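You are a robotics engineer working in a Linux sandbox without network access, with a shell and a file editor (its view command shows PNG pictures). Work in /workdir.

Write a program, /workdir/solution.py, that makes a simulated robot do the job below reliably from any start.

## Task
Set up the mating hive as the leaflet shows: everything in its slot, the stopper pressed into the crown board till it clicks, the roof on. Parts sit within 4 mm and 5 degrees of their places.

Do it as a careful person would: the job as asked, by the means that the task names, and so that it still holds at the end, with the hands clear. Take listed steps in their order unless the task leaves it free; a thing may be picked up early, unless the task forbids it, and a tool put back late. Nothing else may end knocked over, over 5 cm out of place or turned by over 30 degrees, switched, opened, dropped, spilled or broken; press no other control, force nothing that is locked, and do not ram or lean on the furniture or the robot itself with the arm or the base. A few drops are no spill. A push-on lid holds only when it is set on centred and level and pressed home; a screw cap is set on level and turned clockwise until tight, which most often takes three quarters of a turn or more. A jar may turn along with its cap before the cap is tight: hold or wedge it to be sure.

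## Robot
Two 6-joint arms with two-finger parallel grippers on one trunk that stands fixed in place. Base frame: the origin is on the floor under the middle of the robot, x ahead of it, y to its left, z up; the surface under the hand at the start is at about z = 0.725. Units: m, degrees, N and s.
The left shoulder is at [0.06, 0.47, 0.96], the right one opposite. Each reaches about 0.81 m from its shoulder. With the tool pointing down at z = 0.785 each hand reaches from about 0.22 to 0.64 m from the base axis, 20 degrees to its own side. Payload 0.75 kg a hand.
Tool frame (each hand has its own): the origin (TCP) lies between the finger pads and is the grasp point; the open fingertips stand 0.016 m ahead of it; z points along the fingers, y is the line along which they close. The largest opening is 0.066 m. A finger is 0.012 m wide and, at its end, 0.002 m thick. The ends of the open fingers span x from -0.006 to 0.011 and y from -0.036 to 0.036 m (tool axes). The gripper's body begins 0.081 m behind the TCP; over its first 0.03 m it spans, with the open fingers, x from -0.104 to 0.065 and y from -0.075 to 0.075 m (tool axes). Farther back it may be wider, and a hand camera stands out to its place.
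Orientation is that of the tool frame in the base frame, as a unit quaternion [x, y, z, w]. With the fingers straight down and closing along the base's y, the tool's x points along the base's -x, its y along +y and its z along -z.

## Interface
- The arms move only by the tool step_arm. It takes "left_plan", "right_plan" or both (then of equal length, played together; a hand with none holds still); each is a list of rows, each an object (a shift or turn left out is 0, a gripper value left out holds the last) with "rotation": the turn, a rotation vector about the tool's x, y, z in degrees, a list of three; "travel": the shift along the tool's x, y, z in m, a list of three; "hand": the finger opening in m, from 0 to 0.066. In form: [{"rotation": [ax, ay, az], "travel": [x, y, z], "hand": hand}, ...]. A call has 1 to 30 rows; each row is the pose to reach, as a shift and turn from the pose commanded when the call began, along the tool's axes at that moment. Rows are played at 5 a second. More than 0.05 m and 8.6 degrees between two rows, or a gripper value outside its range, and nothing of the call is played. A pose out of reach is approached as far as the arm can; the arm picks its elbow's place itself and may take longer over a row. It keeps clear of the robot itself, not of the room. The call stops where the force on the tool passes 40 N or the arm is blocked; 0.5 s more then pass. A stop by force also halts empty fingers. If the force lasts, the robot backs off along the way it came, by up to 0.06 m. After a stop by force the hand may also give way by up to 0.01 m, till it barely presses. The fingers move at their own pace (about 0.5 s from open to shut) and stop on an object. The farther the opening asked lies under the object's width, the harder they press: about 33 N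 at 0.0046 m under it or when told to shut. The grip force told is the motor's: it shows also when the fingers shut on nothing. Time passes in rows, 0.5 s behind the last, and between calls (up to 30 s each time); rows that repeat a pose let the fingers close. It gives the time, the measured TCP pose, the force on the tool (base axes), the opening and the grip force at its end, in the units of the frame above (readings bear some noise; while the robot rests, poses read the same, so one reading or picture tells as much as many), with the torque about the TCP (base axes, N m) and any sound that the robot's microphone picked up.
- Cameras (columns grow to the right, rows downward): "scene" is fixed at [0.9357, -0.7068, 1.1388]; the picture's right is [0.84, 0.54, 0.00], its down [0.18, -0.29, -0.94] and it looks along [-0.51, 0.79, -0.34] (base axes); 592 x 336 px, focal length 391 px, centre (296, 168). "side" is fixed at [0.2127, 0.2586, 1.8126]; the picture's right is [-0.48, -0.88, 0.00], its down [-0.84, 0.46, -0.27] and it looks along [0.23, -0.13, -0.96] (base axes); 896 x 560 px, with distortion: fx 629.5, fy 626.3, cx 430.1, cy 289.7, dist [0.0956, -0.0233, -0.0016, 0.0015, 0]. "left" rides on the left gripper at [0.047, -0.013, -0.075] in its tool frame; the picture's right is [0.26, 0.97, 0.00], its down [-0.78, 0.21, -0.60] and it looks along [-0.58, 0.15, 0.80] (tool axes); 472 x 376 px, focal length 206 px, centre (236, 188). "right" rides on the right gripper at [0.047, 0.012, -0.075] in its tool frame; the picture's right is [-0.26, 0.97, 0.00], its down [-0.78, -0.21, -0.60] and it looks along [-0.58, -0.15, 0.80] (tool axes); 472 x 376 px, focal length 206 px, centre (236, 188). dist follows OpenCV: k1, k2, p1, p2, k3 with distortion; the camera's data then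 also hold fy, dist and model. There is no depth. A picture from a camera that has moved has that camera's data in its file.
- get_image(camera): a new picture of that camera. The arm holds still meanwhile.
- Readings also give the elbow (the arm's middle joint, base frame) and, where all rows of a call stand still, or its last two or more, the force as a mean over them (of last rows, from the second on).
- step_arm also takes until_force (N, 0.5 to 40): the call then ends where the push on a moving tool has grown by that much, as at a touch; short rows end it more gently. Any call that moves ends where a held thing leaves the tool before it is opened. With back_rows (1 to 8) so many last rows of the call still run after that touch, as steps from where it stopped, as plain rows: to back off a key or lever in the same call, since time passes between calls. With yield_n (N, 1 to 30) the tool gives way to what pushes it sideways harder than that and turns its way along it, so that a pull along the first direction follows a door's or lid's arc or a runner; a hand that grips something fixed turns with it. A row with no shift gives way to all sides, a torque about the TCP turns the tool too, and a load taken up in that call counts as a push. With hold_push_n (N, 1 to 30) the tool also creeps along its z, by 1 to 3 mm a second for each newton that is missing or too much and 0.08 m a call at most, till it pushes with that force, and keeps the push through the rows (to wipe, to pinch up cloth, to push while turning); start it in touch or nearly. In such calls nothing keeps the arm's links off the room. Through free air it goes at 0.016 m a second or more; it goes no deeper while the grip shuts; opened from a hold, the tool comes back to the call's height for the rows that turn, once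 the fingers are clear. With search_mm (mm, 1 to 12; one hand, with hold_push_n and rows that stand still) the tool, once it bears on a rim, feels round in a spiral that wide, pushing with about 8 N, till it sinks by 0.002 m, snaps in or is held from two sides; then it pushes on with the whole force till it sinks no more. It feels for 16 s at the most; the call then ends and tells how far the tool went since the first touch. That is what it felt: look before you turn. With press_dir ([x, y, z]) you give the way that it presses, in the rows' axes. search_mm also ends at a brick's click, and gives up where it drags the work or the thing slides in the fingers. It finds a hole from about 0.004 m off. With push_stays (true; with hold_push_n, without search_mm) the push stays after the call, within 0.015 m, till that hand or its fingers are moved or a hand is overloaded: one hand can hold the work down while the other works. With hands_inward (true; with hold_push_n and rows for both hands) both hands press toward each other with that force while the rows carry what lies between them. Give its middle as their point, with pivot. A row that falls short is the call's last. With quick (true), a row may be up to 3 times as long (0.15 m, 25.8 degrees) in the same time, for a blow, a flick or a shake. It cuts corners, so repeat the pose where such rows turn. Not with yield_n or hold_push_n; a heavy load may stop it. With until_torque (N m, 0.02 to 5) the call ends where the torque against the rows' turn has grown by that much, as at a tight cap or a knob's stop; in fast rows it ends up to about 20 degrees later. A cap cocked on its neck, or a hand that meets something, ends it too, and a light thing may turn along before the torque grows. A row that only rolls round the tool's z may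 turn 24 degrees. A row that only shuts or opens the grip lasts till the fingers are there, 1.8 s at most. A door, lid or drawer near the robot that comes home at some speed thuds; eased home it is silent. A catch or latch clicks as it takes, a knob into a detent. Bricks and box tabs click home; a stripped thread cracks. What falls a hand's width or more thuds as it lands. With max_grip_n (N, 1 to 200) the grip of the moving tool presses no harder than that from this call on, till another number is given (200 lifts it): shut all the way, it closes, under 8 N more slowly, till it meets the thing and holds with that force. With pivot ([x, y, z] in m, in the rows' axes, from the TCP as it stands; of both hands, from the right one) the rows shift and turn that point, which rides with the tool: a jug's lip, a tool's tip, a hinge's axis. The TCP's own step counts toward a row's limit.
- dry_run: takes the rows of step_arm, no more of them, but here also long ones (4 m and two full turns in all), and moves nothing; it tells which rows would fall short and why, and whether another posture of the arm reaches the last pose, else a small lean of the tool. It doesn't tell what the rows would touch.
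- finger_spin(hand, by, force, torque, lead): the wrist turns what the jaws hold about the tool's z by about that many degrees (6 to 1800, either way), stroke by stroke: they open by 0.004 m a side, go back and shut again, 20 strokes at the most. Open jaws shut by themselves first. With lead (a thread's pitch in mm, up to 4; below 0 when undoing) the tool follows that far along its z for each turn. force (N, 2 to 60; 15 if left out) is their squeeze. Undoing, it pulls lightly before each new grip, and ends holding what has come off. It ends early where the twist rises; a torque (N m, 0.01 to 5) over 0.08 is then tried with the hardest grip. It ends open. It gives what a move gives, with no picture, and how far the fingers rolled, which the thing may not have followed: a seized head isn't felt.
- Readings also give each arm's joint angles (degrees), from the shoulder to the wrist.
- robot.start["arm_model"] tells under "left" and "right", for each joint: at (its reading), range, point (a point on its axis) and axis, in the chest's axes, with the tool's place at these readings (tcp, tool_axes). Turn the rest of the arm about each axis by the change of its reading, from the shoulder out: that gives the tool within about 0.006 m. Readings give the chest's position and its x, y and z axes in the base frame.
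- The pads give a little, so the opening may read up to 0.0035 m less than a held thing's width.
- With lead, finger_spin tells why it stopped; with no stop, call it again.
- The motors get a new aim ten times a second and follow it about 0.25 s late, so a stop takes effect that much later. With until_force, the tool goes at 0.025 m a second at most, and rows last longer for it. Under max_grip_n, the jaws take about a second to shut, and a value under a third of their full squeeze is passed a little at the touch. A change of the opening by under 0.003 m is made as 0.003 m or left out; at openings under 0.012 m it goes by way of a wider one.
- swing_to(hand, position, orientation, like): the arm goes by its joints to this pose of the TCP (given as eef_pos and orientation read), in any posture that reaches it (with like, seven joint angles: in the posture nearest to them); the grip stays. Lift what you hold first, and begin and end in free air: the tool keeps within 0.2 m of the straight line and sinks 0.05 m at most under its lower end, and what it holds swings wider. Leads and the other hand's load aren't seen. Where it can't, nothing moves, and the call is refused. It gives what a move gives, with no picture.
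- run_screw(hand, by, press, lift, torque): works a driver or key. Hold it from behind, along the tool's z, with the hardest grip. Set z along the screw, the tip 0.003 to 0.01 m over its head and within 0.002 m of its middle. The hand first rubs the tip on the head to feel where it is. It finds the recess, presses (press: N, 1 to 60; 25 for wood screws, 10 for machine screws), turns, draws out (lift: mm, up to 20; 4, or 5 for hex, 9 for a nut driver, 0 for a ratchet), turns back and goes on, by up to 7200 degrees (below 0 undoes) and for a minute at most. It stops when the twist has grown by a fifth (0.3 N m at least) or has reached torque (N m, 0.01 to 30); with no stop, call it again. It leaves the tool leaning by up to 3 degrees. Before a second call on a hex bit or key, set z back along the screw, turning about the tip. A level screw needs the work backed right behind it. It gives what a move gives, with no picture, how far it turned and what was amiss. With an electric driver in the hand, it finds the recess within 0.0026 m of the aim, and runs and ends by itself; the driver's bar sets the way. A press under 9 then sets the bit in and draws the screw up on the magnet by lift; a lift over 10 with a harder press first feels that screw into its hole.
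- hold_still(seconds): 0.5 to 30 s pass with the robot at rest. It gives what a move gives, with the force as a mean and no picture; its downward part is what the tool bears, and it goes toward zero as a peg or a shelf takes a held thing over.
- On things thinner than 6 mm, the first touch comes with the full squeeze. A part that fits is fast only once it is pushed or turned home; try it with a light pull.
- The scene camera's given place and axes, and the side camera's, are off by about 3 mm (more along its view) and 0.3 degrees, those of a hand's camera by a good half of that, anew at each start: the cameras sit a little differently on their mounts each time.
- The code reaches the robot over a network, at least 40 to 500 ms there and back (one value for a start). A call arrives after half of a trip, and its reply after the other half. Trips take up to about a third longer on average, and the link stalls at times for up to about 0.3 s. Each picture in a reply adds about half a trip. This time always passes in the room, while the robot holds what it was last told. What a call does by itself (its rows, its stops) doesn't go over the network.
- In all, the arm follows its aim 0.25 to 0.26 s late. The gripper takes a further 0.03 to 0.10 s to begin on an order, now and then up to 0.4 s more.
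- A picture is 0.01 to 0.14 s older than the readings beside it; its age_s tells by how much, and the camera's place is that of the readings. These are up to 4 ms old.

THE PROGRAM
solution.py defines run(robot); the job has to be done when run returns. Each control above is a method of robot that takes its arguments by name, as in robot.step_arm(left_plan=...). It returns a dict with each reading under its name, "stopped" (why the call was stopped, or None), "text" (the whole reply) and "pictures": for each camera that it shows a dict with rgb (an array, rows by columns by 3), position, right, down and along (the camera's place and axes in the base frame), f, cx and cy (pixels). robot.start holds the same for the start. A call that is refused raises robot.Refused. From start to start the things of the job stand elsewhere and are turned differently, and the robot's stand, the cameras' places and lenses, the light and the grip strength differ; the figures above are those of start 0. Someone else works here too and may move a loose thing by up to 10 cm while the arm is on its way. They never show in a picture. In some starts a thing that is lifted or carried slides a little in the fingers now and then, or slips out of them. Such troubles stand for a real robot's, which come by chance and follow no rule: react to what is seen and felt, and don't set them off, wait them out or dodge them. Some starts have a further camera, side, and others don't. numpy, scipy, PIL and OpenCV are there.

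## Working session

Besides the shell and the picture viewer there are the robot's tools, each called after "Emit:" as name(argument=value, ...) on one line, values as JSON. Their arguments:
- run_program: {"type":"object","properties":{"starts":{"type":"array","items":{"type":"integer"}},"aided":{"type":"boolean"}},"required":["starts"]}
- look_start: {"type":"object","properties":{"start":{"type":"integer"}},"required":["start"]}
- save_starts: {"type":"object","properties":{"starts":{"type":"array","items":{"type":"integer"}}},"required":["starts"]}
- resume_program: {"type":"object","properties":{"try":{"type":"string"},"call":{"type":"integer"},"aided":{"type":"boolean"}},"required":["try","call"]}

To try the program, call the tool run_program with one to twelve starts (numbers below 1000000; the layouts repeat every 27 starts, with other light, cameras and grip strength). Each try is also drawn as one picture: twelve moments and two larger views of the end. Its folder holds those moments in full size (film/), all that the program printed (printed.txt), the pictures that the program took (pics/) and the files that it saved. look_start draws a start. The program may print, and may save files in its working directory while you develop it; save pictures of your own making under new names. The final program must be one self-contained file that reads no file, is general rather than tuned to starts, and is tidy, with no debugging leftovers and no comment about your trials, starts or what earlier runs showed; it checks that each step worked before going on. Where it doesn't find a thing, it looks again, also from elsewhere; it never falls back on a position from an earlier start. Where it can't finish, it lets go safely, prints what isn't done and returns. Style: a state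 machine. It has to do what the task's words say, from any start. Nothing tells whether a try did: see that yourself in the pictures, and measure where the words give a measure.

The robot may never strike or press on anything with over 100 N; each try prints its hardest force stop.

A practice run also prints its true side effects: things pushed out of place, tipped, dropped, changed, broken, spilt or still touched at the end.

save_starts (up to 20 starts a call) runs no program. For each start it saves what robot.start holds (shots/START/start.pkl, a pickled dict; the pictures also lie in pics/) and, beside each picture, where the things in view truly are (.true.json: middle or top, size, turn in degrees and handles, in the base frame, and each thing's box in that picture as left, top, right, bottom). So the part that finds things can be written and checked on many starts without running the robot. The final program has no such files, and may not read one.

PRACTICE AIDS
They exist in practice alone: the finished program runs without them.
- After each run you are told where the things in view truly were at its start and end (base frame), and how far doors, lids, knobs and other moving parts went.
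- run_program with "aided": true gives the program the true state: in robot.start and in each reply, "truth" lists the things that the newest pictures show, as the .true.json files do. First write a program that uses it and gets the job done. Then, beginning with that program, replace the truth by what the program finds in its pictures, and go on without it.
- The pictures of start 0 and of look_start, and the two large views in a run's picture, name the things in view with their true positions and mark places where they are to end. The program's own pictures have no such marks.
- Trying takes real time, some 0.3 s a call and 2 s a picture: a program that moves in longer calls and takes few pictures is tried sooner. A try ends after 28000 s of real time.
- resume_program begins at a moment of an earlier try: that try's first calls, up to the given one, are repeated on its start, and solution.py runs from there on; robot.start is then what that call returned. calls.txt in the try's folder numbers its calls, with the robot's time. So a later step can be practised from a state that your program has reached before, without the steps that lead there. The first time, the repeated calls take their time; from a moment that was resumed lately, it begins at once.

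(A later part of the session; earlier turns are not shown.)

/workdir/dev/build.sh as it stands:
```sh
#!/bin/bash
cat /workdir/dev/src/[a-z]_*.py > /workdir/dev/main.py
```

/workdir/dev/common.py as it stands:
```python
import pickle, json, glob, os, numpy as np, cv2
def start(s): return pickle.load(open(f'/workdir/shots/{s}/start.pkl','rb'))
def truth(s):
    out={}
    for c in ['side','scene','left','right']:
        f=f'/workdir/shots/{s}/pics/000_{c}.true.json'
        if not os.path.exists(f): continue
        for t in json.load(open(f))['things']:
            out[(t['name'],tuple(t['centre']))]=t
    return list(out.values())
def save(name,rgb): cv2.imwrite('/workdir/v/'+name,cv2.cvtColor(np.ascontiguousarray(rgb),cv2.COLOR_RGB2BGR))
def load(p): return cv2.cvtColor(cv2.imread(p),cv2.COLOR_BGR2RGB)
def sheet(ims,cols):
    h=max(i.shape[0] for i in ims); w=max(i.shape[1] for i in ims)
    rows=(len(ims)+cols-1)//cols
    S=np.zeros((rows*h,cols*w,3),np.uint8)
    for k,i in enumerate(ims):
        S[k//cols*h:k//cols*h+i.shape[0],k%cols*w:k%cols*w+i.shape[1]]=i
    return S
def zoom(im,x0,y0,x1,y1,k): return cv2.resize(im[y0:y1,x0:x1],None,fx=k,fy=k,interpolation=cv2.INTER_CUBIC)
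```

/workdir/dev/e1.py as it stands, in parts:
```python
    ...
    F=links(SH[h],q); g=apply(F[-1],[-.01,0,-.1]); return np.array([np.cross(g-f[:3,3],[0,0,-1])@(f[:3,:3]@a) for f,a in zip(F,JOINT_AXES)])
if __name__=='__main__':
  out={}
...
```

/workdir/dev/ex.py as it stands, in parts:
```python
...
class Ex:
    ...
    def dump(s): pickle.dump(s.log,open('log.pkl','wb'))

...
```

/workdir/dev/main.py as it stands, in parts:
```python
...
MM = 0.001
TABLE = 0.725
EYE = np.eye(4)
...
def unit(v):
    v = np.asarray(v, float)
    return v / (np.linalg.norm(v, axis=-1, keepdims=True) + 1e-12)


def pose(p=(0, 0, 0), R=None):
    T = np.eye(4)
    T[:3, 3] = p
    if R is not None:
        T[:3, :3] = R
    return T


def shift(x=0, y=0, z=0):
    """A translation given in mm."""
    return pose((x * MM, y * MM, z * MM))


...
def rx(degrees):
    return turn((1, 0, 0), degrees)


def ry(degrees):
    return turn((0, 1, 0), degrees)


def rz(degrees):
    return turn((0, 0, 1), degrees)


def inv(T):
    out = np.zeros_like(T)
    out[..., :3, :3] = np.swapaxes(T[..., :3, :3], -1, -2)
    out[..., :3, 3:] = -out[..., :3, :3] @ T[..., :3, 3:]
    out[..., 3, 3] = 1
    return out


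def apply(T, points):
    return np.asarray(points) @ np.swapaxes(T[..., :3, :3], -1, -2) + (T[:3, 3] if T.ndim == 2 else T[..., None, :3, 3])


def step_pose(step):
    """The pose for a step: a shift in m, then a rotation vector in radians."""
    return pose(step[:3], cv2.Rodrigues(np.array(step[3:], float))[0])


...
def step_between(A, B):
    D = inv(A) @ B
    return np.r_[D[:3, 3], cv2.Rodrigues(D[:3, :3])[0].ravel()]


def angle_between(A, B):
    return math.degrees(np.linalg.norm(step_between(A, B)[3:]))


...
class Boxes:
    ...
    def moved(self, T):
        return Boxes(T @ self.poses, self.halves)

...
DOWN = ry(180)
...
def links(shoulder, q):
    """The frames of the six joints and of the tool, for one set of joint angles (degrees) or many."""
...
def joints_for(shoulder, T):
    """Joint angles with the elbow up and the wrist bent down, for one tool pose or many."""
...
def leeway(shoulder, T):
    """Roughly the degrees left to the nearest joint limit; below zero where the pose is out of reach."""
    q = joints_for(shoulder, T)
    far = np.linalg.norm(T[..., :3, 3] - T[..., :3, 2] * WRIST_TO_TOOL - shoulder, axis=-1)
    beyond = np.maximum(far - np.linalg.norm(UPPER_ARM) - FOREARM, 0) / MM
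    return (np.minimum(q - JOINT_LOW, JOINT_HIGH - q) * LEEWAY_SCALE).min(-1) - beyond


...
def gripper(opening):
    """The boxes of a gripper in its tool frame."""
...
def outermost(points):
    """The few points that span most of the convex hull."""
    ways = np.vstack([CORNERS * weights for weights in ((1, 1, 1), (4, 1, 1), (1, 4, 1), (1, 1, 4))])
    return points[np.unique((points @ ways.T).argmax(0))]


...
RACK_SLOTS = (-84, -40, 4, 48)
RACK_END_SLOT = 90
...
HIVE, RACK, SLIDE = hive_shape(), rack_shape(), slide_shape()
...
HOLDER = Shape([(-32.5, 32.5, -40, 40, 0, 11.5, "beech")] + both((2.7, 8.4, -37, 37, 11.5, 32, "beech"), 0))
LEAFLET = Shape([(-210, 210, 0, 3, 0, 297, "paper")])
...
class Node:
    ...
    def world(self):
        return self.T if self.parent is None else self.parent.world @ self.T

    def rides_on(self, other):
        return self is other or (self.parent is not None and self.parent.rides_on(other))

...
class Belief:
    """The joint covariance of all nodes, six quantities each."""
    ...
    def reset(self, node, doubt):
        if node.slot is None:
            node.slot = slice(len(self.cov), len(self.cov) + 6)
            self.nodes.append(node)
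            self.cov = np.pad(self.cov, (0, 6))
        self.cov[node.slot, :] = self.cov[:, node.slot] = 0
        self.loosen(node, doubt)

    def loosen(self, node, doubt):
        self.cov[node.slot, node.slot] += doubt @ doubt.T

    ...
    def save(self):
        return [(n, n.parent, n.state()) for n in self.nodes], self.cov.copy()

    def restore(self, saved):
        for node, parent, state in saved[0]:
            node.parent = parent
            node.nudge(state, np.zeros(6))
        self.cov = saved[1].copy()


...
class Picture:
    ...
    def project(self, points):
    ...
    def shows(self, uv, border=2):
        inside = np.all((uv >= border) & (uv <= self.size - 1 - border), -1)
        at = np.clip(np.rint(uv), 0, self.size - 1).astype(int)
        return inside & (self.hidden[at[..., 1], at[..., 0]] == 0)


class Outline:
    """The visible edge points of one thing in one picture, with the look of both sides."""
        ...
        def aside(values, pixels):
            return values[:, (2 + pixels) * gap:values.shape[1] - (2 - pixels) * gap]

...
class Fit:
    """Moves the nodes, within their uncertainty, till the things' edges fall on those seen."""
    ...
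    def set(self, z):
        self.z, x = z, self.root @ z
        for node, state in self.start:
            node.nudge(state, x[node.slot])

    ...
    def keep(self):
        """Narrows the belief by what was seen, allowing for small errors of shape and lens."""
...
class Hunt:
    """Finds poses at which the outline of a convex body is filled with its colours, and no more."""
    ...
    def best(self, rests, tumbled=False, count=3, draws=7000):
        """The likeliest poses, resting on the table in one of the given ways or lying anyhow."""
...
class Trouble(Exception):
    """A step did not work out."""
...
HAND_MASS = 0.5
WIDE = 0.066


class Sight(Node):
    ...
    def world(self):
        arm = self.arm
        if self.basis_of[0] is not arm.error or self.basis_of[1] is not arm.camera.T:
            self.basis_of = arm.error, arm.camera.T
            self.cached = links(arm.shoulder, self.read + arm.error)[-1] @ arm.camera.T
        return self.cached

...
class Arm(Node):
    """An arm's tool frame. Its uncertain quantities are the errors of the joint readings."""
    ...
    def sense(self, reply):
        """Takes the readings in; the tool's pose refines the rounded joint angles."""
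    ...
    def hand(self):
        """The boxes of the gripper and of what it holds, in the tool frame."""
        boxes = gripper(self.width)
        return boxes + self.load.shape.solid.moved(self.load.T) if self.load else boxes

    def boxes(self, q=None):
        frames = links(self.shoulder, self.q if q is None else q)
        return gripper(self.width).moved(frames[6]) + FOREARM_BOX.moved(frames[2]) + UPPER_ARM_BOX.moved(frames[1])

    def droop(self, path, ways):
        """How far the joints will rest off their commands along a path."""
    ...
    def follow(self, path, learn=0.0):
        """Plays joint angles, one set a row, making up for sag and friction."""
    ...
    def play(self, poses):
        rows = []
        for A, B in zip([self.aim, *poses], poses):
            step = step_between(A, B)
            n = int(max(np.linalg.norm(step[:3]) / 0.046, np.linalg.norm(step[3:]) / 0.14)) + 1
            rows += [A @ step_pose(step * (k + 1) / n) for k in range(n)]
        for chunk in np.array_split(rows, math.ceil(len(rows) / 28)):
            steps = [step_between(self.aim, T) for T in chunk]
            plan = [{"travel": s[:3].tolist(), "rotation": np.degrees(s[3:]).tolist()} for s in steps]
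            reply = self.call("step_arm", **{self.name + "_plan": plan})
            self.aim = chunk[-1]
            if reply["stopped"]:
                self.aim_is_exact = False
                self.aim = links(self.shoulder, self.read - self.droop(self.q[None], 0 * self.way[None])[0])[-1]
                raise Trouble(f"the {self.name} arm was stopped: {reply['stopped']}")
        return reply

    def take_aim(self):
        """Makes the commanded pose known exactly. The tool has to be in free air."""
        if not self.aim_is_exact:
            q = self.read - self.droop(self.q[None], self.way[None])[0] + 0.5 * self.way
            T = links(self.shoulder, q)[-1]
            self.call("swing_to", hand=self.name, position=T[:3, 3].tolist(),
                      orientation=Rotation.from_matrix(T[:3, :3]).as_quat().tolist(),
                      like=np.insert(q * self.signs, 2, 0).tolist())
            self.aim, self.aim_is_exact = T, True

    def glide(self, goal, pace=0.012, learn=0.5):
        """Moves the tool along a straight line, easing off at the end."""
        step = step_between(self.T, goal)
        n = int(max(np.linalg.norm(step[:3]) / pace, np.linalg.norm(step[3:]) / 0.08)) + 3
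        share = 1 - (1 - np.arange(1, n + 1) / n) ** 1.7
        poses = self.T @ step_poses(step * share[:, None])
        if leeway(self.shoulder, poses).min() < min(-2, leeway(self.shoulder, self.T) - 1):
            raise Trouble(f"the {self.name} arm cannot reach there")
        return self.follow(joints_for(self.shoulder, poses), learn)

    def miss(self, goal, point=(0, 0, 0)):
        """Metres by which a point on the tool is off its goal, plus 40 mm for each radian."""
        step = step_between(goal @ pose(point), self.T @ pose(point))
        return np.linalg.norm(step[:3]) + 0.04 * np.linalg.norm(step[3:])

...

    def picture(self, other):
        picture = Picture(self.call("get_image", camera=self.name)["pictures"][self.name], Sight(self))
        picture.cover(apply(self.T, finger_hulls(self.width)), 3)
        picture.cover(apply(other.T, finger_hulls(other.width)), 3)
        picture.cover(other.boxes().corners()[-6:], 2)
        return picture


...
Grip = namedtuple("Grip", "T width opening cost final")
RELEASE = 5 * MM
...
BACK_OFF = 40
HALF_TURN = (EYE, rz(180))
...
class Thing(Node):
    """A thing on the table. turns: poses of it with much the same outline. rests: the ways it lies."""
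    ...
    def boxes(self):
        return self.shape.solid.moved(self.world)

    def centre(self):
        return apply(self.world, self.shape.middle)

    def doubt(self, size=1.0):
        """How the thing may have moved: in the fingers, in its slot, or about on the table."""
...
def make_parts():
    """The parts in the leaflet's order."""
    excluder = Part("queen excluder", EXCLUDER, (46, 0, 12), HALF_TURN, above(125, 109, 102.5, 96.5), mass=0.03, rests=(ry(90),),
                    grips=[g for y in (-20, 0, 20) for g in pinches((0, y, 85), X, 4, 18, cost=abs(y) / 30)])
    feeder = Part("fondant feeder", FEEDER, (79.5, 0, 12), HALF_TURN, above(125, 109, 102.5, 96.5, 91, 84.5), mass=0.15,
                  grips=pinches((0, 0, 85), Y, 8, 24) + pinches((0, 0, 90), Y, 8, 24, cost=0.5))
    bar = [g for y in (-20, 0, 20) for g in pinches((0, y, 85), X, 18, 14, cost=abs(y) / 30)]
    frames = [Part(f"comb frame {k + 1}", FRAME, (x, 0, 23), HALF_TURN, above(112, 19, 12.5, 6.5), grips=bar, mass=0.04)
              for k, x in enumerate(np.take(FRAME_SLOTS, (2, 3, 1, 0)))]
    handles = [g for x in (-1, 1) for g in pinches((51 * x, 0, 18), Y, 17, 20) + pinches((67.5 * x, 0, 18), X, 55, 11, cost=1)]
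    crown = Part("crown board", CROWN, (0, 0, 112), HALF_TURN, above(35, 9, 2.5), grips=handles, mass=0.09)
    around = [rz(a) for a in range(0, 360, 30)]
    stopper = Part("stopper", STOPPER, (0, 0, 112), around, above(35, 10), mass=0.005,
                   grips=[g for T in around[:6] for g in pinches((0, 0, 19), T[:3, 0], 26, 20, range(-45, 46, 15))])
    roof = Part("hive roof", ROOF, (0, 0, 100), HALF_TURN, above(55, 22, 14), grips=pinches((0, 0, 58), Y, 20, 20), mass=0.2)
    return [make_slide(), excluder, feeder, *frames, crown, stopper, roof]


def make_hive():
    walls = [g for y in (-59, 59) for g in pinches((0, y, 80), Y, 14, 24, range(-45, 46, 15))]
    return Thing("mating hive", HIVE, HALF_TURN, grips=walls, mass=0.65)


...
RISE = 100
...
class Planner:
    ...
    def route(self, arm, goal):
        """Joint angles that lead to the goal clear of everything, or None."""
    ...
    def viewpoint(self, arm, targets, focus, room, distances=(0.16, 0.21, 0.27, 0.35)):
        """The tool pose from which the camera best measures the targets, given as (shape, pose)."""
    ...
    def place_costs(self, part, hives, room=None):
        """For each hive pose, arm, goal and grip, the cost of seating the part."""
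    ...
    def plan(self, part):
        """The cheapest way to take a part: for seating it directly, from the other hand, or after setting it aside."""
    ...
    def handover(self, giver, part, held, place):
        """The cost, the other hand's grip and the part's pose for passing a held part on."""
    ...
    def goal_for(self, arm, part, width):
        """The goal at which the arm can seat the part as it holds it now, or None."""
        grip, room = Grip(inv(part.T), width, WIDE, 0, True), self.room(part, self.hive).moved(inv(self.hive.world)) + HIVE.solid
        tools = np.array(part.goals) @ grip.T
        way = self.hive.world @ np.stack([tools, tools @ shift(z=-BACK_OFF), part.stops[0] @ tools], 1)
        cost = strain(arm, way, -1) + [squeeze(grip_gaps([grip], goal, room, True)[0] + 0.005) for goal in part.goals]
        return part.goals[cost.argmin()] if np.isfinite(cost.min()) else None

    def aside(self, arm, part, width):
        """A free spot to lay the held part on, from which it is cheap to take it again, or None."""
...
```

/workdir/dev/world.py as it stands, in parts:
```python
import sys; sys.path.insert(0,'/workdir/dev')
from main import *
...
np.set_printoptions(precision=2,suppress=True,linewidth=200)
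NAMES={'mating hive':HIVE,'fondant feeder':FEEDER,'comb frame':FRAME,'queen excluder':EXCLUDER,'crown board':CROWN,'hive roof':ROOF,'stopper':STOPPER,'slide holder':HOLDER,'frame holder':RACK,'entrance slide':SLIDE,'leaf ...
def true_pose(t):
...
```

```bash
cd /workdir/dev; cat > src/h_job.py <<'E'


# ------------------------------------------------------------------ the job

# Tool poses for looking the table over with the left hand: x, y, z, turn and tilt.
SURVEY = [(0.44, 0.2, 1.06, -20, 0), (0.36, 0.42, 1.06, -80, 0), (0.54, 0.42, 1.05, -100, 12), (0.29, 0.27, 1.07, 15, 0)]
SECOND_SURVEY = [(0.3, 0.14, 1.0, -50, 0), (0.58, 0.2, 1.04, -45, -15), (0.5, 0.48, 1.0, 20, 0), (0.3, 0.5, 1.0, 60, 0)]
SEEN = 0.24


class Job:
    """The state machine. Each state is a method that returns the next state."""

    def __init__(self, robot):
        self.robot, self.belief, self.rng = robot, Belief(), np.random.default_rng(0)
        self.arms = [Arm(side, robot, self.belief, self.call) for side in ("left", "right")]
        self.hive, self.parts = make_hive(), make_parts()
        self.slide, excluder, feeder, *frames, crown, self.stopper, roof = self.parts
        self.rack = Thing("frame holder", RACK, HALF_TURN)
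        for part, x in zip((*frames, excluder), (*RACK_SLOTS, RACK_END_SLOT)):
            part.parent, part.T = self.rack, shift(x, 0, 12)
        self.large = [self.hive, roof, Thing("leaflet", LEAFLET, rests=(rx(-28),)), self.rack, crown, feeder]
        self.small = [Thing("slide holder", HOLDER, (EYE, rz(90))), self.slide, self.stopper]
        self.things = [*self.large, *self.small, excluder, *frames]
        for thing in self.things:
            self.belief.reset(thing, thing.doubt())
        self.planner = Planner(self.arms, self.hive, self.things, self.rng)
        self.part = self.arm = self.plan = None
        self.troubles, self.stations = 0, 0

    def run(self):
        state = self.survey
        while state:
            try:
                state = state()
            except (Trouble, self.robot.Refused) as trouble:
                print("Trouble:", trouble)
                self.troubles += 1
                state = self.recover if self.troubles < 6 else None

    def call(self, name, **arguments):
        reply = getattr(self.robot, name)(**arguments)
        if name != "get_image":
            for arm in self.arms:
                arm.sense(reply)
        return reply

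    # -------------------------------------------------------------- seeing

    def known(self):
        return [t for t in self.things if t.known]

    def family(self, thing):
        return [t for t in self.things if t.rides_on(thing)]

    def photo(self, arm):
        return arm.picture(self.planner.other(arm))

    def match(self, pictures, things):
        """Refines the belief by the pictures. Returns those things that don't show where they should."""
        before, results = self.belief.save(), []
        for size, penalty in ((0, 0), (3, 2.5)):
            for thing in things:
                self.belief.loosen(thing, thing.doubt(size))
            for arm in self.arms:
                self.belief.loosen(arm, np.eye(6) * math.radians(0.1 * size))
            fit = Fit(self.belief, pictures, things, self.known(), tries=2)
            results.append((fit.merit - penalty, fit, self.belief.save()))
            self.belief.restore(before)
        _, self.fit, after = max(results, key=lambda result: result[0])
        lost = [t for t in things if self.fit.due[t] > 12 and self.fit.share[t] < SEEN]
        rest = [t for t in things if t not in lost]
        if not lost:
            self.belief.restore(after)
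            self.fit.keep()
        elif rest:
            lost += self.match(pictures, rest)
        return lost

    def observe(self, arms, things):
        """Looks at the things with the arms' cameras; they have to be about where they are thought to be."""
        lost = self.match([self.photo(arm) for arm in arms], things)
        for thing in lost:
            thing.known = False
        if lost:
            raise Trouble("not where it was: " + ", ".join(t.name for t in lost))

    def spot(self, thing, pictures):
        """Searches the pictures for a thing, together with what rides on it."""
        family = self.family(thing)
        others = [t for t in self.known() if t not in family]
        hull = outermost(np.vstack([apply(inv(thing.world) @ t.world, t.shape.hull) for t in family]))
        hunt = Hunt(pictures, hull, set().union(*(t.shape.materials for t in family)), others, self.rng)
        guesses = hunt.best(thing.rests) + (hunt.best(thing.rests, True, 2) if thing is self.slide else [])
        before, results = self.belief.save(), []
        for guess, T in product(guesses, thing.turns):
            thing.parent, thing.T = None, guess @ T
            self.belief.reset(thing, thing.doubt(6 if len(pictures) == 1 else 4))
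            views = sorted(pictures, key=lambda p: -p.shows(p.project(apply(thing.T, hull))).mean()
                           / np.linalg.norm(p.camera.world[:3, 3] - thing.centre()))[:3]
            fit = Fit(self.belief, views, family, others + family, tries=1, reach=12)
            due = sum(fit.due.values())
            if due > 10 and sum(fit.share[t] * fit.due[t] for t in family) > (SEEN + 0.08) * due:
                results.append((fit.merit, fit, self.belief.save()))
            self.belief.restore(before)
        if results:
            _, self.fit, after = max(results, key=lambda result: result[0])
            self.belief.restore(after)
            self.fit.keep()
            for member in family:
                member.known = True
        return bool(results)

    def look_round(self, views):
        """Looks from each view with each empty hand, and finds what is not known yet."""
        pictures = []
        for arm in self.arms:
            if arm.load:
                continue
            arm.open()
            for x, y, z, turned, tilt in views:
                if self.go(arm, pose((x, y * arm.mirror, z)) @ rz(turned * arm.mirror) @ ry(tilt) @ DOWN, must=False):
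                    pictures.append(self.photo(arm))
                    for thing in self.match(pictures[-1:], self.known()) if self.known() else ():
                        thing.known = False
                    for thing in self.large:
                        if not thing.known:
                            self.spot(thing, pictures[-1:])
            self.park(arm)
        for thing in self.things:
            if not thing.known:
                self.spot(thing, pictures)

    # -------------------------------------------------------------- moving

    def go(self, arm, T, must=True):
        """Takes the tool to a pose through free air."""
        other, goal = self.planner.other(arm), joints_for(arm.shoulder, T)
        chain = self.planner.route(arm, goal) if leeway(arm.shoulder, T) > -2 else None
        if chain is None and leeway(arm.shoulder, T) > -2 and np.abs(other.q - other.home).max() > 8 and not other.load:
            self.park(other)
            chain = self.planner.route(arm, goal)
        if chain is None and must:
            raise Trouble(f"no free way for the {arm.name} arm")
        if chain is not None:
            arm.travel(chain)
        return chain is not None

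    def park(self, arm):
        chain = self.planner.route(arm, arm.home) if np.abs(arm.q - arm.home).max() > 8 else None
        if chain:
            arm.travel(chain)

    def make_way(self, arm, tools):
        """Parks the other arm if it stands near any of the poses that this tool will take."""
        other = self.planner.other(arm)
        busy = [arm.boxes(q) for q in joints_for(arm.shoulder, np.array(tools))]
        if not other.load and other.boxes().gaps(EYE, sum(busy[1:], busy[0]), 0.07)[0] < 0.06:
            self.park(other)

    def rise(self, arm):
        """Lifts the tool straight up till it is well clear of everything."""
        poses = np.array([shift(z=h) @ arm.T for h in range(0, 150, 10)])
        poses = poses[np.cumprod(leeway(arm.shoulder, poses) > min(2, leeway(arm.shoulder, arm.T) - 1)) > 0]
        gaps = arm.hand().gaps(poses, self.planner.room(arm), 0.024)
        k = (gaps - np.arange(len(gaps)) * 1e-5).argmax()
        if k > 2:
            arm.glide(poses[2], pace=0.006)
        if k:
            arm.glide(poses[k])

    def lower(self, arm, T, points):
        """Moves the tool to a pose by short steps. False if something holds it up."""
        start, step = arm.T, step_between(arm.T, T)
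        count = int(np.linalg.norm(step[:3]) / 0.022) + 1
        for k in range(count):
            goal, bias = start @ step_pose(step * (k + 1) / count), arm.bias.copy()
            for _ in range(3):
                arm.glide(goal, pace=0.007, learn=0.6)
                if arm.miss(goal, points) < 1.0 * MM:
                    break
            if (arm.T - goal)[:3, 3] @ unit((start - T)[:3, 3]) > 1.8 * MM:
                arm.bias = bias
                return False
        return True

    # -------------------------------------------------------------- taking and letting go

    def take(self, arm, thing, grip):
        """Looks, closes in and grips the thing."""
        def tool(back=0):
            return thing.world @ grip.T @ shift(z=-back)

        giver = thing.parent if isinstance(thing.parent, Arm) else None
        eyes, near = [arm, giver] if giver else [arm], [t for t in (thing, thing.parent) if t in self.things]
        self.make_way(arm, [tool(), tool(120), shift(z=RISE) @ tool()])
        arm.open()
        for back in (120, 85):
            if gripper(WIDE).gaps(tool(back), self.planner.room(), 0.03)[0] > 0.02 and self.go(arm, tool(back), must=False):
                self.observe(eyes, near if giver else [t for t in self.known() if t in near or self.is_near(t, thing)])
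                break
        arm.grip(grip.opening)
        self.go(arm, tool(BACK_OFF))
        for _ in range(3):
            self.observe(eyes, near)
            off = arm.miss(tool(BACK_OFF))
            arm.settle(tool(BACK_OFF))
            if off < 4 * MM:
                break
        if not self.lower(arm, tool(), FINGERTIPS):
            arm.glide(tool(BACK_OFF))
            raise Trouble(f"the fingers met something on their way to the {thing.name}")
        arm.settle(tool(), 1.0 * MM)
        arm.grip(0)
        if not max(0.3 * grip.width, grip.width - 0.012) < arm.width < grip.width + 0.006:
            arm.grip(grip.opening)
            arm.glide(arm.T @ shift(z=-BACK_OFF))
            raise Trouble(f"the {thing.name} is not between the fingers")
        if giver:
            giver.load = None
            giver.grip(WIDE)
            giver.glide(giver.T @ shift(z=-2 * BACK_OFF))
        thing.parent, thing.T = arm, inv(grip.T)
        arm.hold(thing)
        self.belief.reset(thing, thing.doubt())

    @staticmethod
    def is_near(one, two):
        return np.linalg.norm(one.centre() - two.centre()) < 0.22

    def let_go(self, arm, parent):
        """Opens a little, backs out and rises. The thing then rides on the parent, or on the table."""
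        thing = arm.load
        arm.mass = 0
        arm.glide(arm.T, learn=0)
        thing.parent, thing.T = parent, inv(parent.world if parent else EYE) @ thing.world
        if parent is None:
            thing.T = laid_down(thing)
        arm.load = None
        arm.grip(min(arm.width + (RELEASE if parent else 3 * RELEASE), WIDE))
        self.belief.reset(thing, thing.doubt())
        arm.glide(arm.T @ shift(z=-BACK_OFF), pace=0.008)
        self.rise(arm)

    def put_down(self, arm, T):
        """Stands the held thing on the table at a pose that lies just below it."""
        tool = T @ inv(arm.load.T)
        arm.settle(shift(z=8) @ tool, 2 * MM)
        arm.glide(shift(z=-2) @ tool, pace=0.004, learn=0)
        self.let_go(arm, None)

    # -------------------------------------------------------------- the states

    def survey(self):
        for views in (SURVEY, SECOND_SURVEY):
            if not all(t.known for t in self.things):
                self.look_round(views)
        missing = [t.name for t in (self.hive, *self.parts) if not t.known]
        if missing:
            raise Trouble("not found: " + ", ".join(missing))
        return self.choose

    def choose(self):
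        left = [p for p in self.parts if not p.placed]
        if not left:
            return self.finish
        self.part = left[0]
        self.plan = self.planner.plan(self.part)
        if len(left) == len(self.parts) and not self.stations or self.plan.cost > 11 and self.stations < 5:
            self.stations += 1
            self.carry = self.planner.station(left)
            if self.carry:
                return self.station
        if np.isinf(self.plan.cost):
            raise Trouble(f"no way to take the {self.part.name}")
        return self.pick

    def station(self):
        _, arm, grip, way = self.carry
        print("Standing the hive within reach")
        self.make_way(arm, way[::4] @ grip.T)
        self.take(arm, self.hive, grip)
        arm.mass = sum(t.mass for t in self.family(self.hive))
        arm.glide(way[1] @ grip.T, pace=0.006)
        arm.settle(way[1] @ grip.T, 3 * MM)
        arm.follow(joints_for(arm.shoulder, way[2:-1] @ grip.T), learn=0.5)
        self.observe([arm], [self.hive])
        self.put_down(arm, way[-1])
        self.inspect(arm, [self.hive])
        return self.choose

    def inspect(self, arm, things):
        """Looks at things from a good viewpoint."""
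        arm.open()
        view = self.planner.viewpoint(arm, [(t.shape, t.world) for t in things], things[0].centre(),
                                      self.planner.room() + self.planner.other(arm).boxes())
        if view is not None:
            self.go(arm, view, must=False)
        self.observe([arm], things)

    def pick(self):
        print("Taking the", self.part.name)
        self.arm = self.plan.arm
        self.take(self.arm, self.part, self.plan.grip)
        self.rise(self.arm)
        return self.decide

    def decide(self):
        """Chooses, by how the part lies in the fingers, between seating it, passing it on and laying it down."""
        arm, part = self.arm, self.part
        self.belief.loosen(part, part.doubt())
        self.observe([arm], [part])
        self.goal = self.planner.goal_for(arm, part, arm.width)
        if self.goal is not None:
            return self.seat
        place = self.planner.place_costs(part, self.hive.world[None], self.planner.room(part, self.hive))[0].min(1)
        held = Grip(inv(part.T), arm.width, min(arm.width + 0.012, WIDE), 0, False)
        self.passing = self.planner.handover(arm, part, held, place[self.arms.index(self.planner.other(arm))])
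        return self.hand_over if np.isfinite(self.passing[0]) else self.set_aside

    def hand_over(self):
        print("Passing it to the other hand")
        giver, (_, grip, meeting) = self.arm, self.passing
        self.make_way(giver, [meeting @ inv(self.part.T)])
        self.go(giver, meeting @ inv(self.part.T))
        self.take(self.planner.other(giver), self.part, grip)
        self.arm = self.planner.other(giver)
        return self.decide

    def set_aside(self):
        print("Laying it where it is easier to take")
        spot = self.planner.aside(self.arm, self.part, self.arm.width)
        if spot is None:
            raise Trouble(f"no place to lay the {self.part.name}")
        self.go(self.arm, shift(z=40) @ spot @ inv(self.part.T))
        self.put_down(self.arm, spot)
        self.inspect(self.arm, [self.part])
        return self.choose

    def watch(self, tools):
        """Sets the free hand where its camera sees the part go in. Returns the arms that look."""
        arm, part, other = self.arm, self.part, self.planner.other(self.arm)
        room = self.planner.room(part)
        for T in tools:
            room += arm.boxes(joints_for(arm.shoulder, T))
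        gate = self.hive.world @ part.stops[2] @ self.goal
        room += part.shape.solid.moved(gate) + part.shape.solid.moved(self.hive.world @ part.stops[0] @ self.goal)
        view = self.planner.viewpoint(other, [(part.shape, gate), (HIVE, self.hive.world)], apply(gate, part.shape.middle), room)
        other.open()
        if view is not None and (other.miss(view) < MM or self.go(other, view, must=False)):
            return [arm, other]
        self.park(other)
        return [arm]

    def seat(self):
        """Lines the part up by sight at each stop, and lowers it to its goal."""
        arm, part, hive = self.arm, self.part, self.hive
        points = apply(part.T, part.shape.hull)

        def tool(stop):
            return hive.world @ stop @ self.goal @ inv(part.T)

        self.eyes = self.watch([tool(stop) for stop in (part.stops[0], part.stops[2], EYE)])
        self.go(arm, tool(part.stops[0]))
        k, hitches, looks = 0, 0, 0
        while k < len(part.stops):
            self.belief.loosen(part, part.doubt(0.3))
            self.belief.loosen(hive, hive.doubt(0.2))
            self.observe(self.eyes, [part, hive])
            off = apply(inv(hive.world) @ part.world, part.shape.hull) - apply(part.stops[k] @ self.goal, part.shape.hull)
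            looks += 1
            if k > 1 and off[:, 2].max() > 2.2 * MM:
                hitches += 1
                if hitches > 5:
                    raise Trouble(f"the {part.name} does not go in")
                k, looks = k - 1, 0
                arm.glide(tool(part.stops[k]), learn=0)
                arm.settle(tool(part.stops[k]), 0.5 * MM, points)
                continue
            arm.settle(tool(part.stops[k]), (1.5 if k == 0 else 0.5) * MM, points)
            if np.abs(off[:, :2]).max() < (5 if k == 0 else 1.2) * MM or looks > 3:
                k, looks = k + 1, 0
                self.lower(arm, tool(part.stops[k] if k < len(part.stops) else EYE), points)
        return self.press if part is self.stopper else self.leave

    def press(self):
        reply = self.call("step_arm", **{self.arm.name + "_plan": [{}] * 25}, hold_push_n=25,
                          press_dir=(self.arm.T[:3, :3].T @ -Z).tolist())
        print(reply["text"])
        self.arm.lose_aim()
        return self.leave

    def leave(self):
        arm, part = self.arm, self.part
        self.let_go(arm, self.hive)
        arm.open()
        self.observe(self.eyes, [part, self.hive])
        part.placed = True
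        return self.choose

    def recover(self):
        return None

    def finish(self):
        for arm in self.arms:
            self.park(arm)
        print("Done")


def laid_down(thing):
    """The nearest pose in which a thing rests on the table."""
    rest = max(thing.rests, key=lambda R: R[2, :3] @ thing.T[2, :3])
    flat = thing.T[:3, :3] @ rest[:3, :3].T
    T = rz(math.degrees(math.atan2(flat[1, 0] - flat[0, 1], flat[0, 0] + flat[1, 1]))) @ rest
    T[:3, 3] = apply(thing.T, thing.shape.middle) - apply(T, thing.shape.middle)
    T[2, 3] += TABLE - apply(T, thing.shape.hull)[:, 2].min()
    return T


def run(robot):
    Job(robot).run()
E
python3 - <<'E'
s=open('/workdir/dev/src/e_arm.py').read()
a=s.index('    def take_aim(self):'); b=s.index('    def glide(')
s=s[:a]+'''    def lose_aim(self):
        """After a stop the commanded pose can only be guessed."""
        self.aim_is_exact = False
        self.aim = links(self.shoulder, self.read - self.droop(self.q[None], 0 * self.way[None])[0])[-1]

    def travel(self, chain):
        """Goes by straight lines in joint space through free air."""
        if not self.aim_is_exact:
            q = self.read - self.droop(self.q[None], 0 * self.way[None])[0]
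            T = links(self.shoulder, q)[-1]
            self.call("swing_to", hand=self.name, position=T[:3, 3].tolist(),
                      orientation=Rotation.from_matrix(T[:3, :3]).as_quat().tolist(),
                      like=np.insert(q * self.signs, 2, 0).tolist())
            self.aim, self.aim_is_exact = T, True
        path = []
        for a, b in zip(chain, chain[1:]):
            n = int(np.abs((b - a) / (3.5, 3.5, 5, 7, 6, 9)).max()) + 3
            path += list(a + (b - a) * (1 - np.cos(np.linspace(0.6, math.pi, n)))[:, None] / 2)
        self.follow(np.array(path), learn=0.3)

'''+s[b:]
s=s.replace('''                self.aim_is_exact = False
                self.aim = links(self.shoulder, self.read - self.droop(self.q[None], 0 * self.way[None])[0])[-1]
                raise''','''                self.lose_aim()
                raise''')
a=s.index('    def miss('); b=s.index('    def picture(')
s=s[:a]+'''    def miss(self, goal, points=FINGERTIPS):
        """How far the worst of some points on the tool is off its goal; height counts half."""
        return np.linalg.norm((apply(self.T, points) - apply(goal, points)) * (1, 1, 0.5), axis=1).max()

    def settle(self, goal, within=0.8 * MM, points=FINGERTIPS):
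        for _ in range(4):
            if self.miss(goal, points) > within:
                self.glide(goal, learn=0.6)

    def grip(self, opening):
        if abs(opening - self.opening) > MM:
            self.opening = opening
            self.call("step_arm", **{self.name + "_plan": [{"hand": float(opening)}] * 3})

    def open(self):
        self.grip(WIDE)

    def hold(self, thing):
        self.load, self.mass, self.held_width = thing, thing.mass, self.width

'''+s[b:]
s=s.replace("WIDE = 0.066\n","WIDE = 0.066\nFINGERTIPS = np.array([(0, 0.03, 0.01), (0, -0.03, 0.01), (0, 0, -0.02)])\n")
open('/workdir/dev/src/e_arm.py','w').write(s)
E
cat > dev.py <<'E'
"""Development harness: logs, overlays, replay."""
import sys, os, time, pickle, traceback, zlib
sys.path.insert(0,'/workdir/dev')
import main
from main import *
from world import true_pose, NAMES
np.set_printoptions(precision=2,suppress=True,linewidth=200)
class Logged:
    def __init__(s,r):
        s.r=r; s.start=r.start; s.Refused=r.Refused; s.n=0; s.clock=0; s.truth={}; s.f=open('log.pkl','wb'); s.put('start',{},r.start)
    def put(s,name,a,rep):
        pickle.dump((name,a,rep),s.f); s.f.flush()
        if isinstance(rep,dict):
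            s.clock=rep.get('clock',s.clock)
            if rep.get('truth'): s.truth=rep['truth']
    def __getattr__(s,name):
        def f(**a):
            try: rep=getattr(s.r,name)(**a)
            except s.Refused as e: s.put(name,a,str(e)); raise
            s.n+=1; s.put(name,a,rep)
            if name!='get_image':
                extra=[l for l in rep['text'].split('\n') if l.strip() and not l.startswith(('clock','left_','right_','chest'))]
                if extra: print('   [%d] %s'%(s.n,' | '.join(extra)[:400]))
            return rep
        return f
def read_log(run):
    f=open(f'/workdir/runs/{run}/log.pkl','rb'); out=[]
    while True:
        try: out.append(pickle.load(f))
        except EOFError: return out
class Replay:
    class Refused(Exception): pass
    def __init__(s,run): s.L=read_log(run); s.start=s.L[0][2]; s.i=0; s.n=0; s.clock=0; s.truth={}
    def __getattr__(s,name):
        def f(**a):
            s.i+=1
            if s.i>=len(s.L): raise SystemExit('end of log')
            n,b,rep=s.L[s.i]
            if n!=name or set(a)!=set(b) and name!='get_image' or a.get('camera')!=b.get('camera'): raise SystemExit(f'diverged at {s.i}: {name} {list(a)} vs {n} {list(b)}')
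            if isinstance(rep,str): raise s.Refused(rep)
            s.n+=1; s.clock=rep.get('clock',s.clock)
            if rep.get('truth'): s.truth=rep['truth']
            return rep
        return f
def overlay(job,pictures,things,tag,k=2):
    ims=[]
    for p in pictures[:4]:
        im=cv2.resize(p.rgb,None,fx=k,fy=k,interpolation=cv2.INTER_CUBIC)
        for t in things:
            o=Outline(p,t,job.known()+[t],900)
            for u in (p.project(apply(t.world,o.points))+.5)*k-.5 if len(o.points) else (): im[int(round(u[1])),int(round(u[0]))]=(255,0,255)
        ims.append(im)
    os.makedirs('ov',exist_ok=True); cv2.imwrite(f'ov/{job.robot.n:04d}_{tag}.jpg',np.hstack(ims)[...,::-1],[1,88])
def short(t): return t.name.replace('comb frame ','fr').split()[-1][:6]
def vs_truth(job,things):
    out=[]
    for t in things:
        c=[u for u in job.robot.truth or () if t.name.startswith(u['name'])]
        if c and t.name!='leaflet':
            u=min(c,key=lambda u:np.linalg.norm(u['centre']-t.centre())); T=t.world
            out.append('%s%s y%+.0f t%.0f/%.0f'%(short(t),((t.centre()-u['centre'])*1000).round(0),(math.degrees(math.atan2(T[1,0],T[0,0]))-u['yaw']+90)%180-90,math.degrees(math.acos(min(1,T[2,2]))),u['tilt']))
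    return ' '.join(out)
class Dev(Job):
    def say(s,*a): print('%4d %5.0fs'%(s.robot.n,s.robot.clock),*a,flush=True)
    depth=0
    def match(s,pictures,things):
        t0=time.process_time(); s.depth+=1; lost=super().match(pictures,things); s.depth-=1
        if s.depth: return lost
        f=s.fit; txt=' '.join('%s %.2f/%.0f'%(short(t),f.share[t],f.due[t]) for t in f.things if f.due[t]>1)
        held=[t for t in things if t in s.parts and (isinstance(t.parent,Arm) or t.parent is s.hive) and s.hive in things and t is s.part]
        for t in held:
            g=min(t.goals,key=lambda g:angle_between(g,inv(s.hive.world)@t.world)); e=step_between(g,inv(s.hive.world)@t.world)
            txt+=' | off %s %s'%((g[:3,:3]@e[:3]*1000).round(1),np.degrees(g[:3,:3]@e[3:]).round(1))
        s.say('match',''.join(p.camera.arm.name[0] for p in pictures),txt,'LOST '+str([t.name for t in lost]) if lost else '','%.1fs'%(time.process_time()-t0),vs_truth(s,things[:2]))
        overlay(s,pictures,things,'m'); return lost
    def spot(s,thing,pictures):
        t0=time.process_time(); ok=super().spot(thing,pictures)
        if ok or len(pictures)>1: s.say('spot',thing.name,len(pictures),ok,'%.2f/%.0f'%(s.fit.share[thing],s.fit.due[thing]) if ok else '',thing.centre().round(3),'%.1fs'%(time.process_time()-t0),vs_truth(s,[thing]) if ok else '')
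        if ok: overlay(s,list({p:0 for p,t in s.fit.pairs}),s.family(thing),'s'+short(thing))
        return ok
    def lower(s,arm,T,points):
        ok=super().lower(arm,T,points)
        s.say('   lower',ok,((arm.T-T)[:3,3]*1000).round(1),'miss %.1f'%(arm.miss(T,points)*1000),'F',arm.force); return ok
    def take(s,arm,thing,grip):
        T=thing.world@grip.T
        s.say('take',arm.name,thing.name,'tilt %.0f'%math.degrees(math.acos(np.clip(-T[2,2],-1,1))),'q',joints_for(arm.shoulder,T).round(0),'w %.1f'%(grip.width*1000)); super().take(arm,thing,grip); s.say('   width %.1f'%(arm.width*1000))
    def choose(s):
        if not getattr(s,'told',0): s.told=1; s.say('ALL',vs_truth(s,s.known()),[a.error for a in s.arms])
        return super().choose()
def run(robot):
    t0=time.time(); r=Logged(robot); job=Dev(r)
    try: job.run()
    except Exception: traceback.print_exc(file=sys.stdout)
    job.say('END placed',[short(p) for p in job.parts if p.placed],'troubles',job.troubles,'real %.0fs'%(time.time()-t0))
if __name__=='__main__':
    os.makedirs('/tmp/rp',exist_ok=True); os.chdir('/tmp/rp'); job=Dev(Replay(sys.argv[1])); job.run()
E
./build.sh; python3 -c "import dev"; cat > /workdir/solution.py <<'E'
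import sys; sys.path.insert(0,'/workdir/dev')
from dev import run
E
```

```text
(no output)
```

Emit:
run_program(starts=[7], aided=true)

```text
start 7: the program ran to its end; ended at 150 s after 60 calls; force stops 0; side effects: mh slide is still touched; picture: runs/013_start7/film.png
truly, at the start (base frame, m): mating hive middle [0.401, 0.02, 0.784], turned 174.0 degrees; fondant feeder middle [0.278, -0.131, 0.773], turned -116.0 degrees; comb frame middle [0.441, -0.148, 0.781], turned -76.0 degrees; comb frame middle [0.451, -0.191, 0.781], turned -76.0 degrees; comb frame middle [0.462, -0.234, 0.781], turned -76.0 degrees; comb frame middle [0.473, -0.276, 0.781], turned -76.0 degrees; queen excluder middle [0.482, -0.315, 0.786], turned -76.0 degrees; entrance slide middle [0.392, -0.393, 0.73], turned 13.0 degrees; crown board middle [0.502, 0.337, 0.736], turned -86.0 degrees; hive roof middle [0.336, 0.306, 0.758], turned -90.0 degrees; stopper middle [0.632, -0.207, 0.736], turned -119.0 degrees; frame holder middle [0.461, -0.229, 0.738], turned -76.0 degrees; slide holder middle [0.31, -0.25, 0.741], turned 0.0 degrees; leaflet middle [0.712, 0.114, 0.858], turned -83.0 degrees
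truly, at the end (base frame, m): mating hive middle [0.401, 0.02, 0.784], turned 174.0 degrees; fondant feeder middle [0.278, -0.131, 0.773], turned -116.0 degrees; comb frame middle [0.441, -0.148, 0.781], turned -76.0 degrees; comb frame middle [0.451, -0.191, 0.781], turned -76.0 degrees; comb frame middle [0.462, -0.234, 0.781], turned -76.0 degrees; comb frame middle [0.473, -0.276, 0.781], turned -76.0 degrees; queen excluder middle [0.482, -0.315, 0.786], turned -76.0 degrees; entrance slide middle [0.319, 0.026, 1.062], turned 174.0 degrees; crown board middle [0.502, 0.337, 0.736], turned -86.0 degrees; hive roof middle [0.336, 0.306, 0.758], turned -90.0 degrees; stopper middle [0.632, -0.207, 0.736], turned -119.0 degrees; slide holder middle [0.31, -0.25, 0.741], turned 0.0 degrees; frame holder middle [0.461, -0.229, 0.738], turned -76.0 degrees
f: [170.0, -180.0]
  38   102s spot slide holder 8 False  [0.   0.   0.02] 0.8s 
  38   102s ALL hive[-1.  2. -1.] y-0 t0/0 roof[-2.  1. -2.] y+1 t0/0 holder[-0.  0. -0.] y+0 t0/0 board[-2.  0.  2.] y+0 t0/0 feeder[-0.  0.  1.] y-0 t0/0 slide[ 1. -0. -0.] y+0 t65/64 stoppe[1. 1. 0.] y-74 t0/0 exclud[0. 0. 0.] y-0 t3/2 fr1[-1. -1.  2.] y+0 t3/0 fr2[ 1. -1. -1.] y+0 t2/0 fr3[-2.  2.  4.] y+0 t1/0 fr4[-1. -0. -0.] y-0 t1/0 [array([ 0.94,  0.17, -0.39, -2.15,  1.46,  3.03]), array([ 0.71, -0.26, -0.02, -1.44,  0.09, -4.26])]
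Taking the entrance slide
  38   102s take right entrance slide tilt 13 q [ 20.  27. 122. -23.  35. -64.] w 50.0
   [39] right joints allow a turn about the tool's z of: [240.0, -110.0]
  40   110s match r holder 0.50/238 slide 0.34/146 exclud 0.64/33 fr2 0.75/126 fr3 0.73/104 fr4 0.74/83  0.3s holder[ 0.  0. -0.] y+0 t0/0 slide[1. 0. 1.] y+0 t63/64
   [41] right joints allow a turn about the tool's z of: [230.0, -110.0]
  42   113s match r slide 0.37/175  0.1s slide[1. 1. 0.] y+0 t64/64
   [43] right joints allow a turn about the tool's z of: [230.0, -110.0]
   [44] right joints allow a turn about the tool's z of: [230.0, -110.0]
   [45] right joints allow a turn about the tool's z of: [230.0, -110.0]
   [46] right joints allow a turn about the tool's z of: [230.0, -110.0]
   [47] right joints allow a turn about the tool's z of: [230.0, -120.0]
  47   123s    lower True [-0.2  0.8  0.6] miss 1.0 F [-0.2 -1.2  1.5]
   [48] right joints allow a turn about the tool's z of: [230.0, -120.0]
  48   124s    width 48.8
   [49] right joints allow a turn about the tool's z of: [230.0, -110.0]
   [50] right joints allow a turn about the tool's z of: [230.0, -110.0]
  51   129s match r slide 0.41/166  0.1s slide[ 0.  1. -1.] y+0 t64/64
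Passing it to the other hand
   [52] right joints allow a turn about the tool's z of: [160.0, -190.0]
   [53] right joints allow a turn about the tool's z of: [50.0, -300.0]
  53   140s take left entrance slide tilt 67 q [-41.   5. 103. -74.  52.  91.] w 16.0
   [54] left joints allow a turn about the tool's z of: [80.0, -260.0]
  56   146s match lr slide 0.25/267  0.1s slide[-2.  1.  1.] y+0 t22/22
   [57] left joints allow a turn about the tool's z of: [80.0, -260.0]
   [58] left joints allow a turn about the tool's z of: [80.0, -260.0]
  60   150s match lr slide 0.23/288 LOST ['entrance slide'] 0.1s slide[-2.  1.  0.] y+0 t22/22
Trouble: not where it was: entrance slide
  60   150s END placed [] troubles 1 real 86s
```

```bash
cd /workdir; sed -i "s/('clock','left_','right_','chest')/('clock','left_','right_','chest','left joints allow','right joints allow')/" dev/dev.py; grep -v "joints allow" runs/013_start7/printed.txt | cut -c1-220 | head -40; ls runs/013_start7/ov; cat > dev/show.py <<'E'
import sys,glob,cv2,numpy as np
from common import sheet
run=glob.glob(f'/workdir/runs/{sys.argv[1]}*')[0] if sys.argv[1]!='rp' else '/tmp/rp'
ims=[]
for n in sys.argv[2:]:
    for f in sorted(glob.glob(f'{run}/ov/{int(n.split("_")[0]):04d}{"_"+n.split("_")[1] if "_" in n else ""}*')):
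        im=cv2.imread(f)
        for k in range(0,im.shape[1],944):
            i=im[:,k:k+944].copy(); cv2.putText(i,f.split('/')[-1][:-4],(5,740),0,.8,(0,255,0),2); ims.append(i)
S=sheet(ims,2 if len(ims)<=4 else 3)
if len(ims)>4: S=cv2.resize(S,None,fx=2/3,fy=2/3,interpolation=cv2.INTER_AREA)
cv2.imwrite('/workdir/v/a.png',S)
E
cd dev; python3 show.py 013 42 51 60
```

```text
   3     3s spot crown board 1 True 0.73/270 [0.5  0.34 0.74] 0.2s board[-5.  2.  0.] y+2 t0/0
   5     9s match l board 0.74/222  0.1s board[-2.  2.  0.] y+0 t0/0
   5     9s spot mating hive 1 True 0.59/407 [0.4  0.02 0.78] 0.4s hive[-6. -2. -0.] y-1 t0/0
   5     9s spot hive roof 1 True 0.57/182 [0.33 0.3  0.76] 0.2s roof[-4. -1. -1.] y-0 t0/0
   5     9s spot leaflet 1 True 0.39/97 [ 0.84 -0.05  0.86] 0.2s 
   7    15s match l hive 0.54/424 roof 0.39/124 board 0.71/154 LOST ['leaflet'] 0.5s hive[1. 4. 0.] y+0 t0/0 roof[-3.  3. -1.] y+1 t0/0
   7    15s spot frame holder 1 True 0.40/32 [ 0.45 -0.19  0.74] 1.0s holder[-7. 40. -0.] y+0 t0/0
   9    23s match l hive 0.64/226 roof 0.59/264 board 0.65/178  0.3s hive[3. 1. 0.] y+1 t0/0 roof[-2.  0. -1.] y+1 t0/0
  13    30s match r hive 0.64/304 roof 0.03/4 holder 0.31/251 board 0.50/18 fr1 0.62/159 fr2 0.75/118 fr3 0.79/76 fr4 0.60/172 LOST ['queen excluder'] 1.5s hive[-3.  1. -0.] y-1 t0/0 roof[-3. -1. -1.] y+1 t0/0
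  15    36s match r hive 0.52/285 roof 0.75/55 holder 0.26/150 board 0.57/57 fr1 0.43/103 fr2 0.48/92 fr3 0.50/85 fr4 0.52/82  0.5s hive[-2.  1. -0.] y-0 t0/0 roof[-2.  1. -1.] y+1 t0/0
  17    40s match r hive 0.56/326 roof 0.59/52 board 0.57/70 fr1 0.39/111 fr2 0.54/100 fr3 0.71/94 fr4 0.79/89 LOST ['frame holder'] 0.9s hive[-2.  2.  0.] y-0 t0/0 roof[-1.  3. -1.] y+1 t0/0
  17    40s spot leaflet 1 True 0.67/94 [0.69 0.12 0.86] 0.2s 
  17    40s spot frame holder 1 True 0.39/107 [ 0.46 -0.23  0.74] 1.1s holder[-2.  2. -0.] y+0 t0/0
  19    48s match r hive 0.73/141 holder 0.47/191 exclud 0.64/52 fr1 0.60/58 fr2 0.38/11 fr3 0.55/72 fr4 0.64/126  0.4s hive[-1.  4. -0.] y+0 t0/0 roof[-2.  3. -1.] y+1 t0/0
  20    52s spot fondant feeder 8 True 0.71/212 [ 0.28 -0.13  0.77] 0.9s feeder[-0.  1.  1.] y+0 t0/0
  20    52s spot slide holder 8 False  [0.   0.   0.02] 1.1s 
  20    52s spot entrance slide 8 True 0.49/171 [ 0.39 -0.39  0.73] 3.6s slide[1. 1. 1.] y+0 t65/64
  20    52s spot stopper 8 True 0.78/46 [ 0.63 -0.2   0.74] 0.7s stoppe[-0.  2. -0.] y-74 t0/0
  22    62s match l hive 0.74/474 roof 0.62/238 leafle 0.72/95 holder 0.41/14 board 0.68/272 stoppe 0.68/12 exclud 0.35/27 fr1 0.72/109 fr2 0.73/74 fr3 0.84/59 fr4 0.76/51  0.7s hive[-2.  1. -1.] y-0 t0/0 roof[-2.  2. -2
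  24    67s match l hive 0.75/236 leafle 0.49/217 holder 0.38/45 fr1 0.75/49 fr2 0.74/39 fr3 0.62/9  0.4s hive[-0.  1. -0.] y-0 t0/0 roof[-1.  1. -2.] y+1 t0/0
  26    72s match l leafle 0.65/93 board 0.71/156  0.2s hive[ 1. -1. -1.] y-0 t0/0 roof[-1.  0. -2.] y+1 t0/0
  28    76s match l roof 0.42/76 board 0.63/174  0.3s hive[ 1. -1. -1.] y-0 t0/0 roof[-1. -1. -2.] y+1 t0/0
  31    84s match r hive 0.64/376 roof 0.42/5 leafle 0.65/58 holder 0.44/228 board 0.51/98 feeder 0.80/201 slide 0.39/94 exclud 0.59/89 fr1 0.66/132 fr2 0.64/74 fr3 0.53/131 fr4 0.63/148  0.8s hive[-0.  2. -1.] y-0 t0/0 
  33    90s match r hive 0.68/244 leafle 0.43/191 board 0.49/74 stoppe 0.59/29  0.3s hive[-1.  2. -1.] y-0 t0/0 roof[-2.  1. -2.] y+1 t0/0
  35    94s match r holder 0.63/43 stoppe 0.70/23 exclud 0.83/23  0.2s hive[-1.  2. -1.] y-0 t0/0 roof[-2.  1. -2.] y+1 t0/0
  37    98s match r slide 0.46/51  0.1s hive[-1.  2. -1.] y-0 t0/0 roof[-2.  1. -2.] y+1 t0/0
  38   102s spot slide holder 8 False  [0.   0.   0.02] 0.8s 
  38   102s ALL hive[-1.  2. -1.] y-0 t0/0 roof[-2.  1. -2.] y+1 t0/0 holder[-0.  0. -0.] y+0 t0/0 board[-2.  0.  2.] y+0 t0/0 feeder[-0.  0.  1.] y-0 t0/0 slide[ 1. -0. -0.] y+0 t65/64 stoppe[1. 1. 0.] y-74 t0/0 exclud[
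Taking the entrance slide
  38   102s take right entrance slide tilt 13 q [ 20.  27. 122. -23.  35. -64.] w 50.0
  40   110s match r holder 0.50/238 slide 0.34/146 exclud 0.64/33 fr2 0.75/126 fr3 0.73/104 fr4 0.74/83  0.3s holder[ 0.  0. -0.] y+0 t0/0 slide[1. 0. 1.] y+0 t63/64
  42   113s match r slide 0.37/175  0.1s slide[1. 1. 0.] y+0 t64/64
  47   123s    lower True [-0.2  0.8  0.6] miss 1.0 F [-0.2 -1.2  1.5]
  48   124s    width 48.8
  51   129s match r slide 0.41/166  0.1s slide[ 0.  1. -1.] y+0 t64/64
Passing it to the other hand
  53   140s take left entrance slide tilt 67 q [-41.   5. 103. -74.  52.  91.] w 16.0
  56   146s match lr slide 0.25/267  0.1s slide[-2.  1.  1.] y+0 t22/22
  60   150s match lr slide 0.23/288 LOST ['entrance slide'] 0.1s slide[-2.  1.  0.] y+0 t22/22
Trouble: not where it was: entrance slide
0003_sboard.jpg
0005_m.jpg
0005_shive.jpg
0005_sleafle.jpg
0005_sroof.jpg
0007_m.jpg
0007_sholder.jpg
0009_m.jpg
0013_m.jpg
0015_m.jpg
0017_m.jpg
0017_sholder.jpg
0017_sleafle.jpg
0019_m.jpg
0020_sfeeder.jpg
0020_sslide.jpg
0020_sstoppe.jpg
0022_m.jpg
0024_m.jpg
0026_m.jpg
0028_m.jpg
0031_m.jpg
0033_m.jpg
0035_m.jpg
0037_m.jpg
0040_m.jpg
0042_m.jpg
0051_m.jpg
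0056_m.jpg
0060_m.jpg
```

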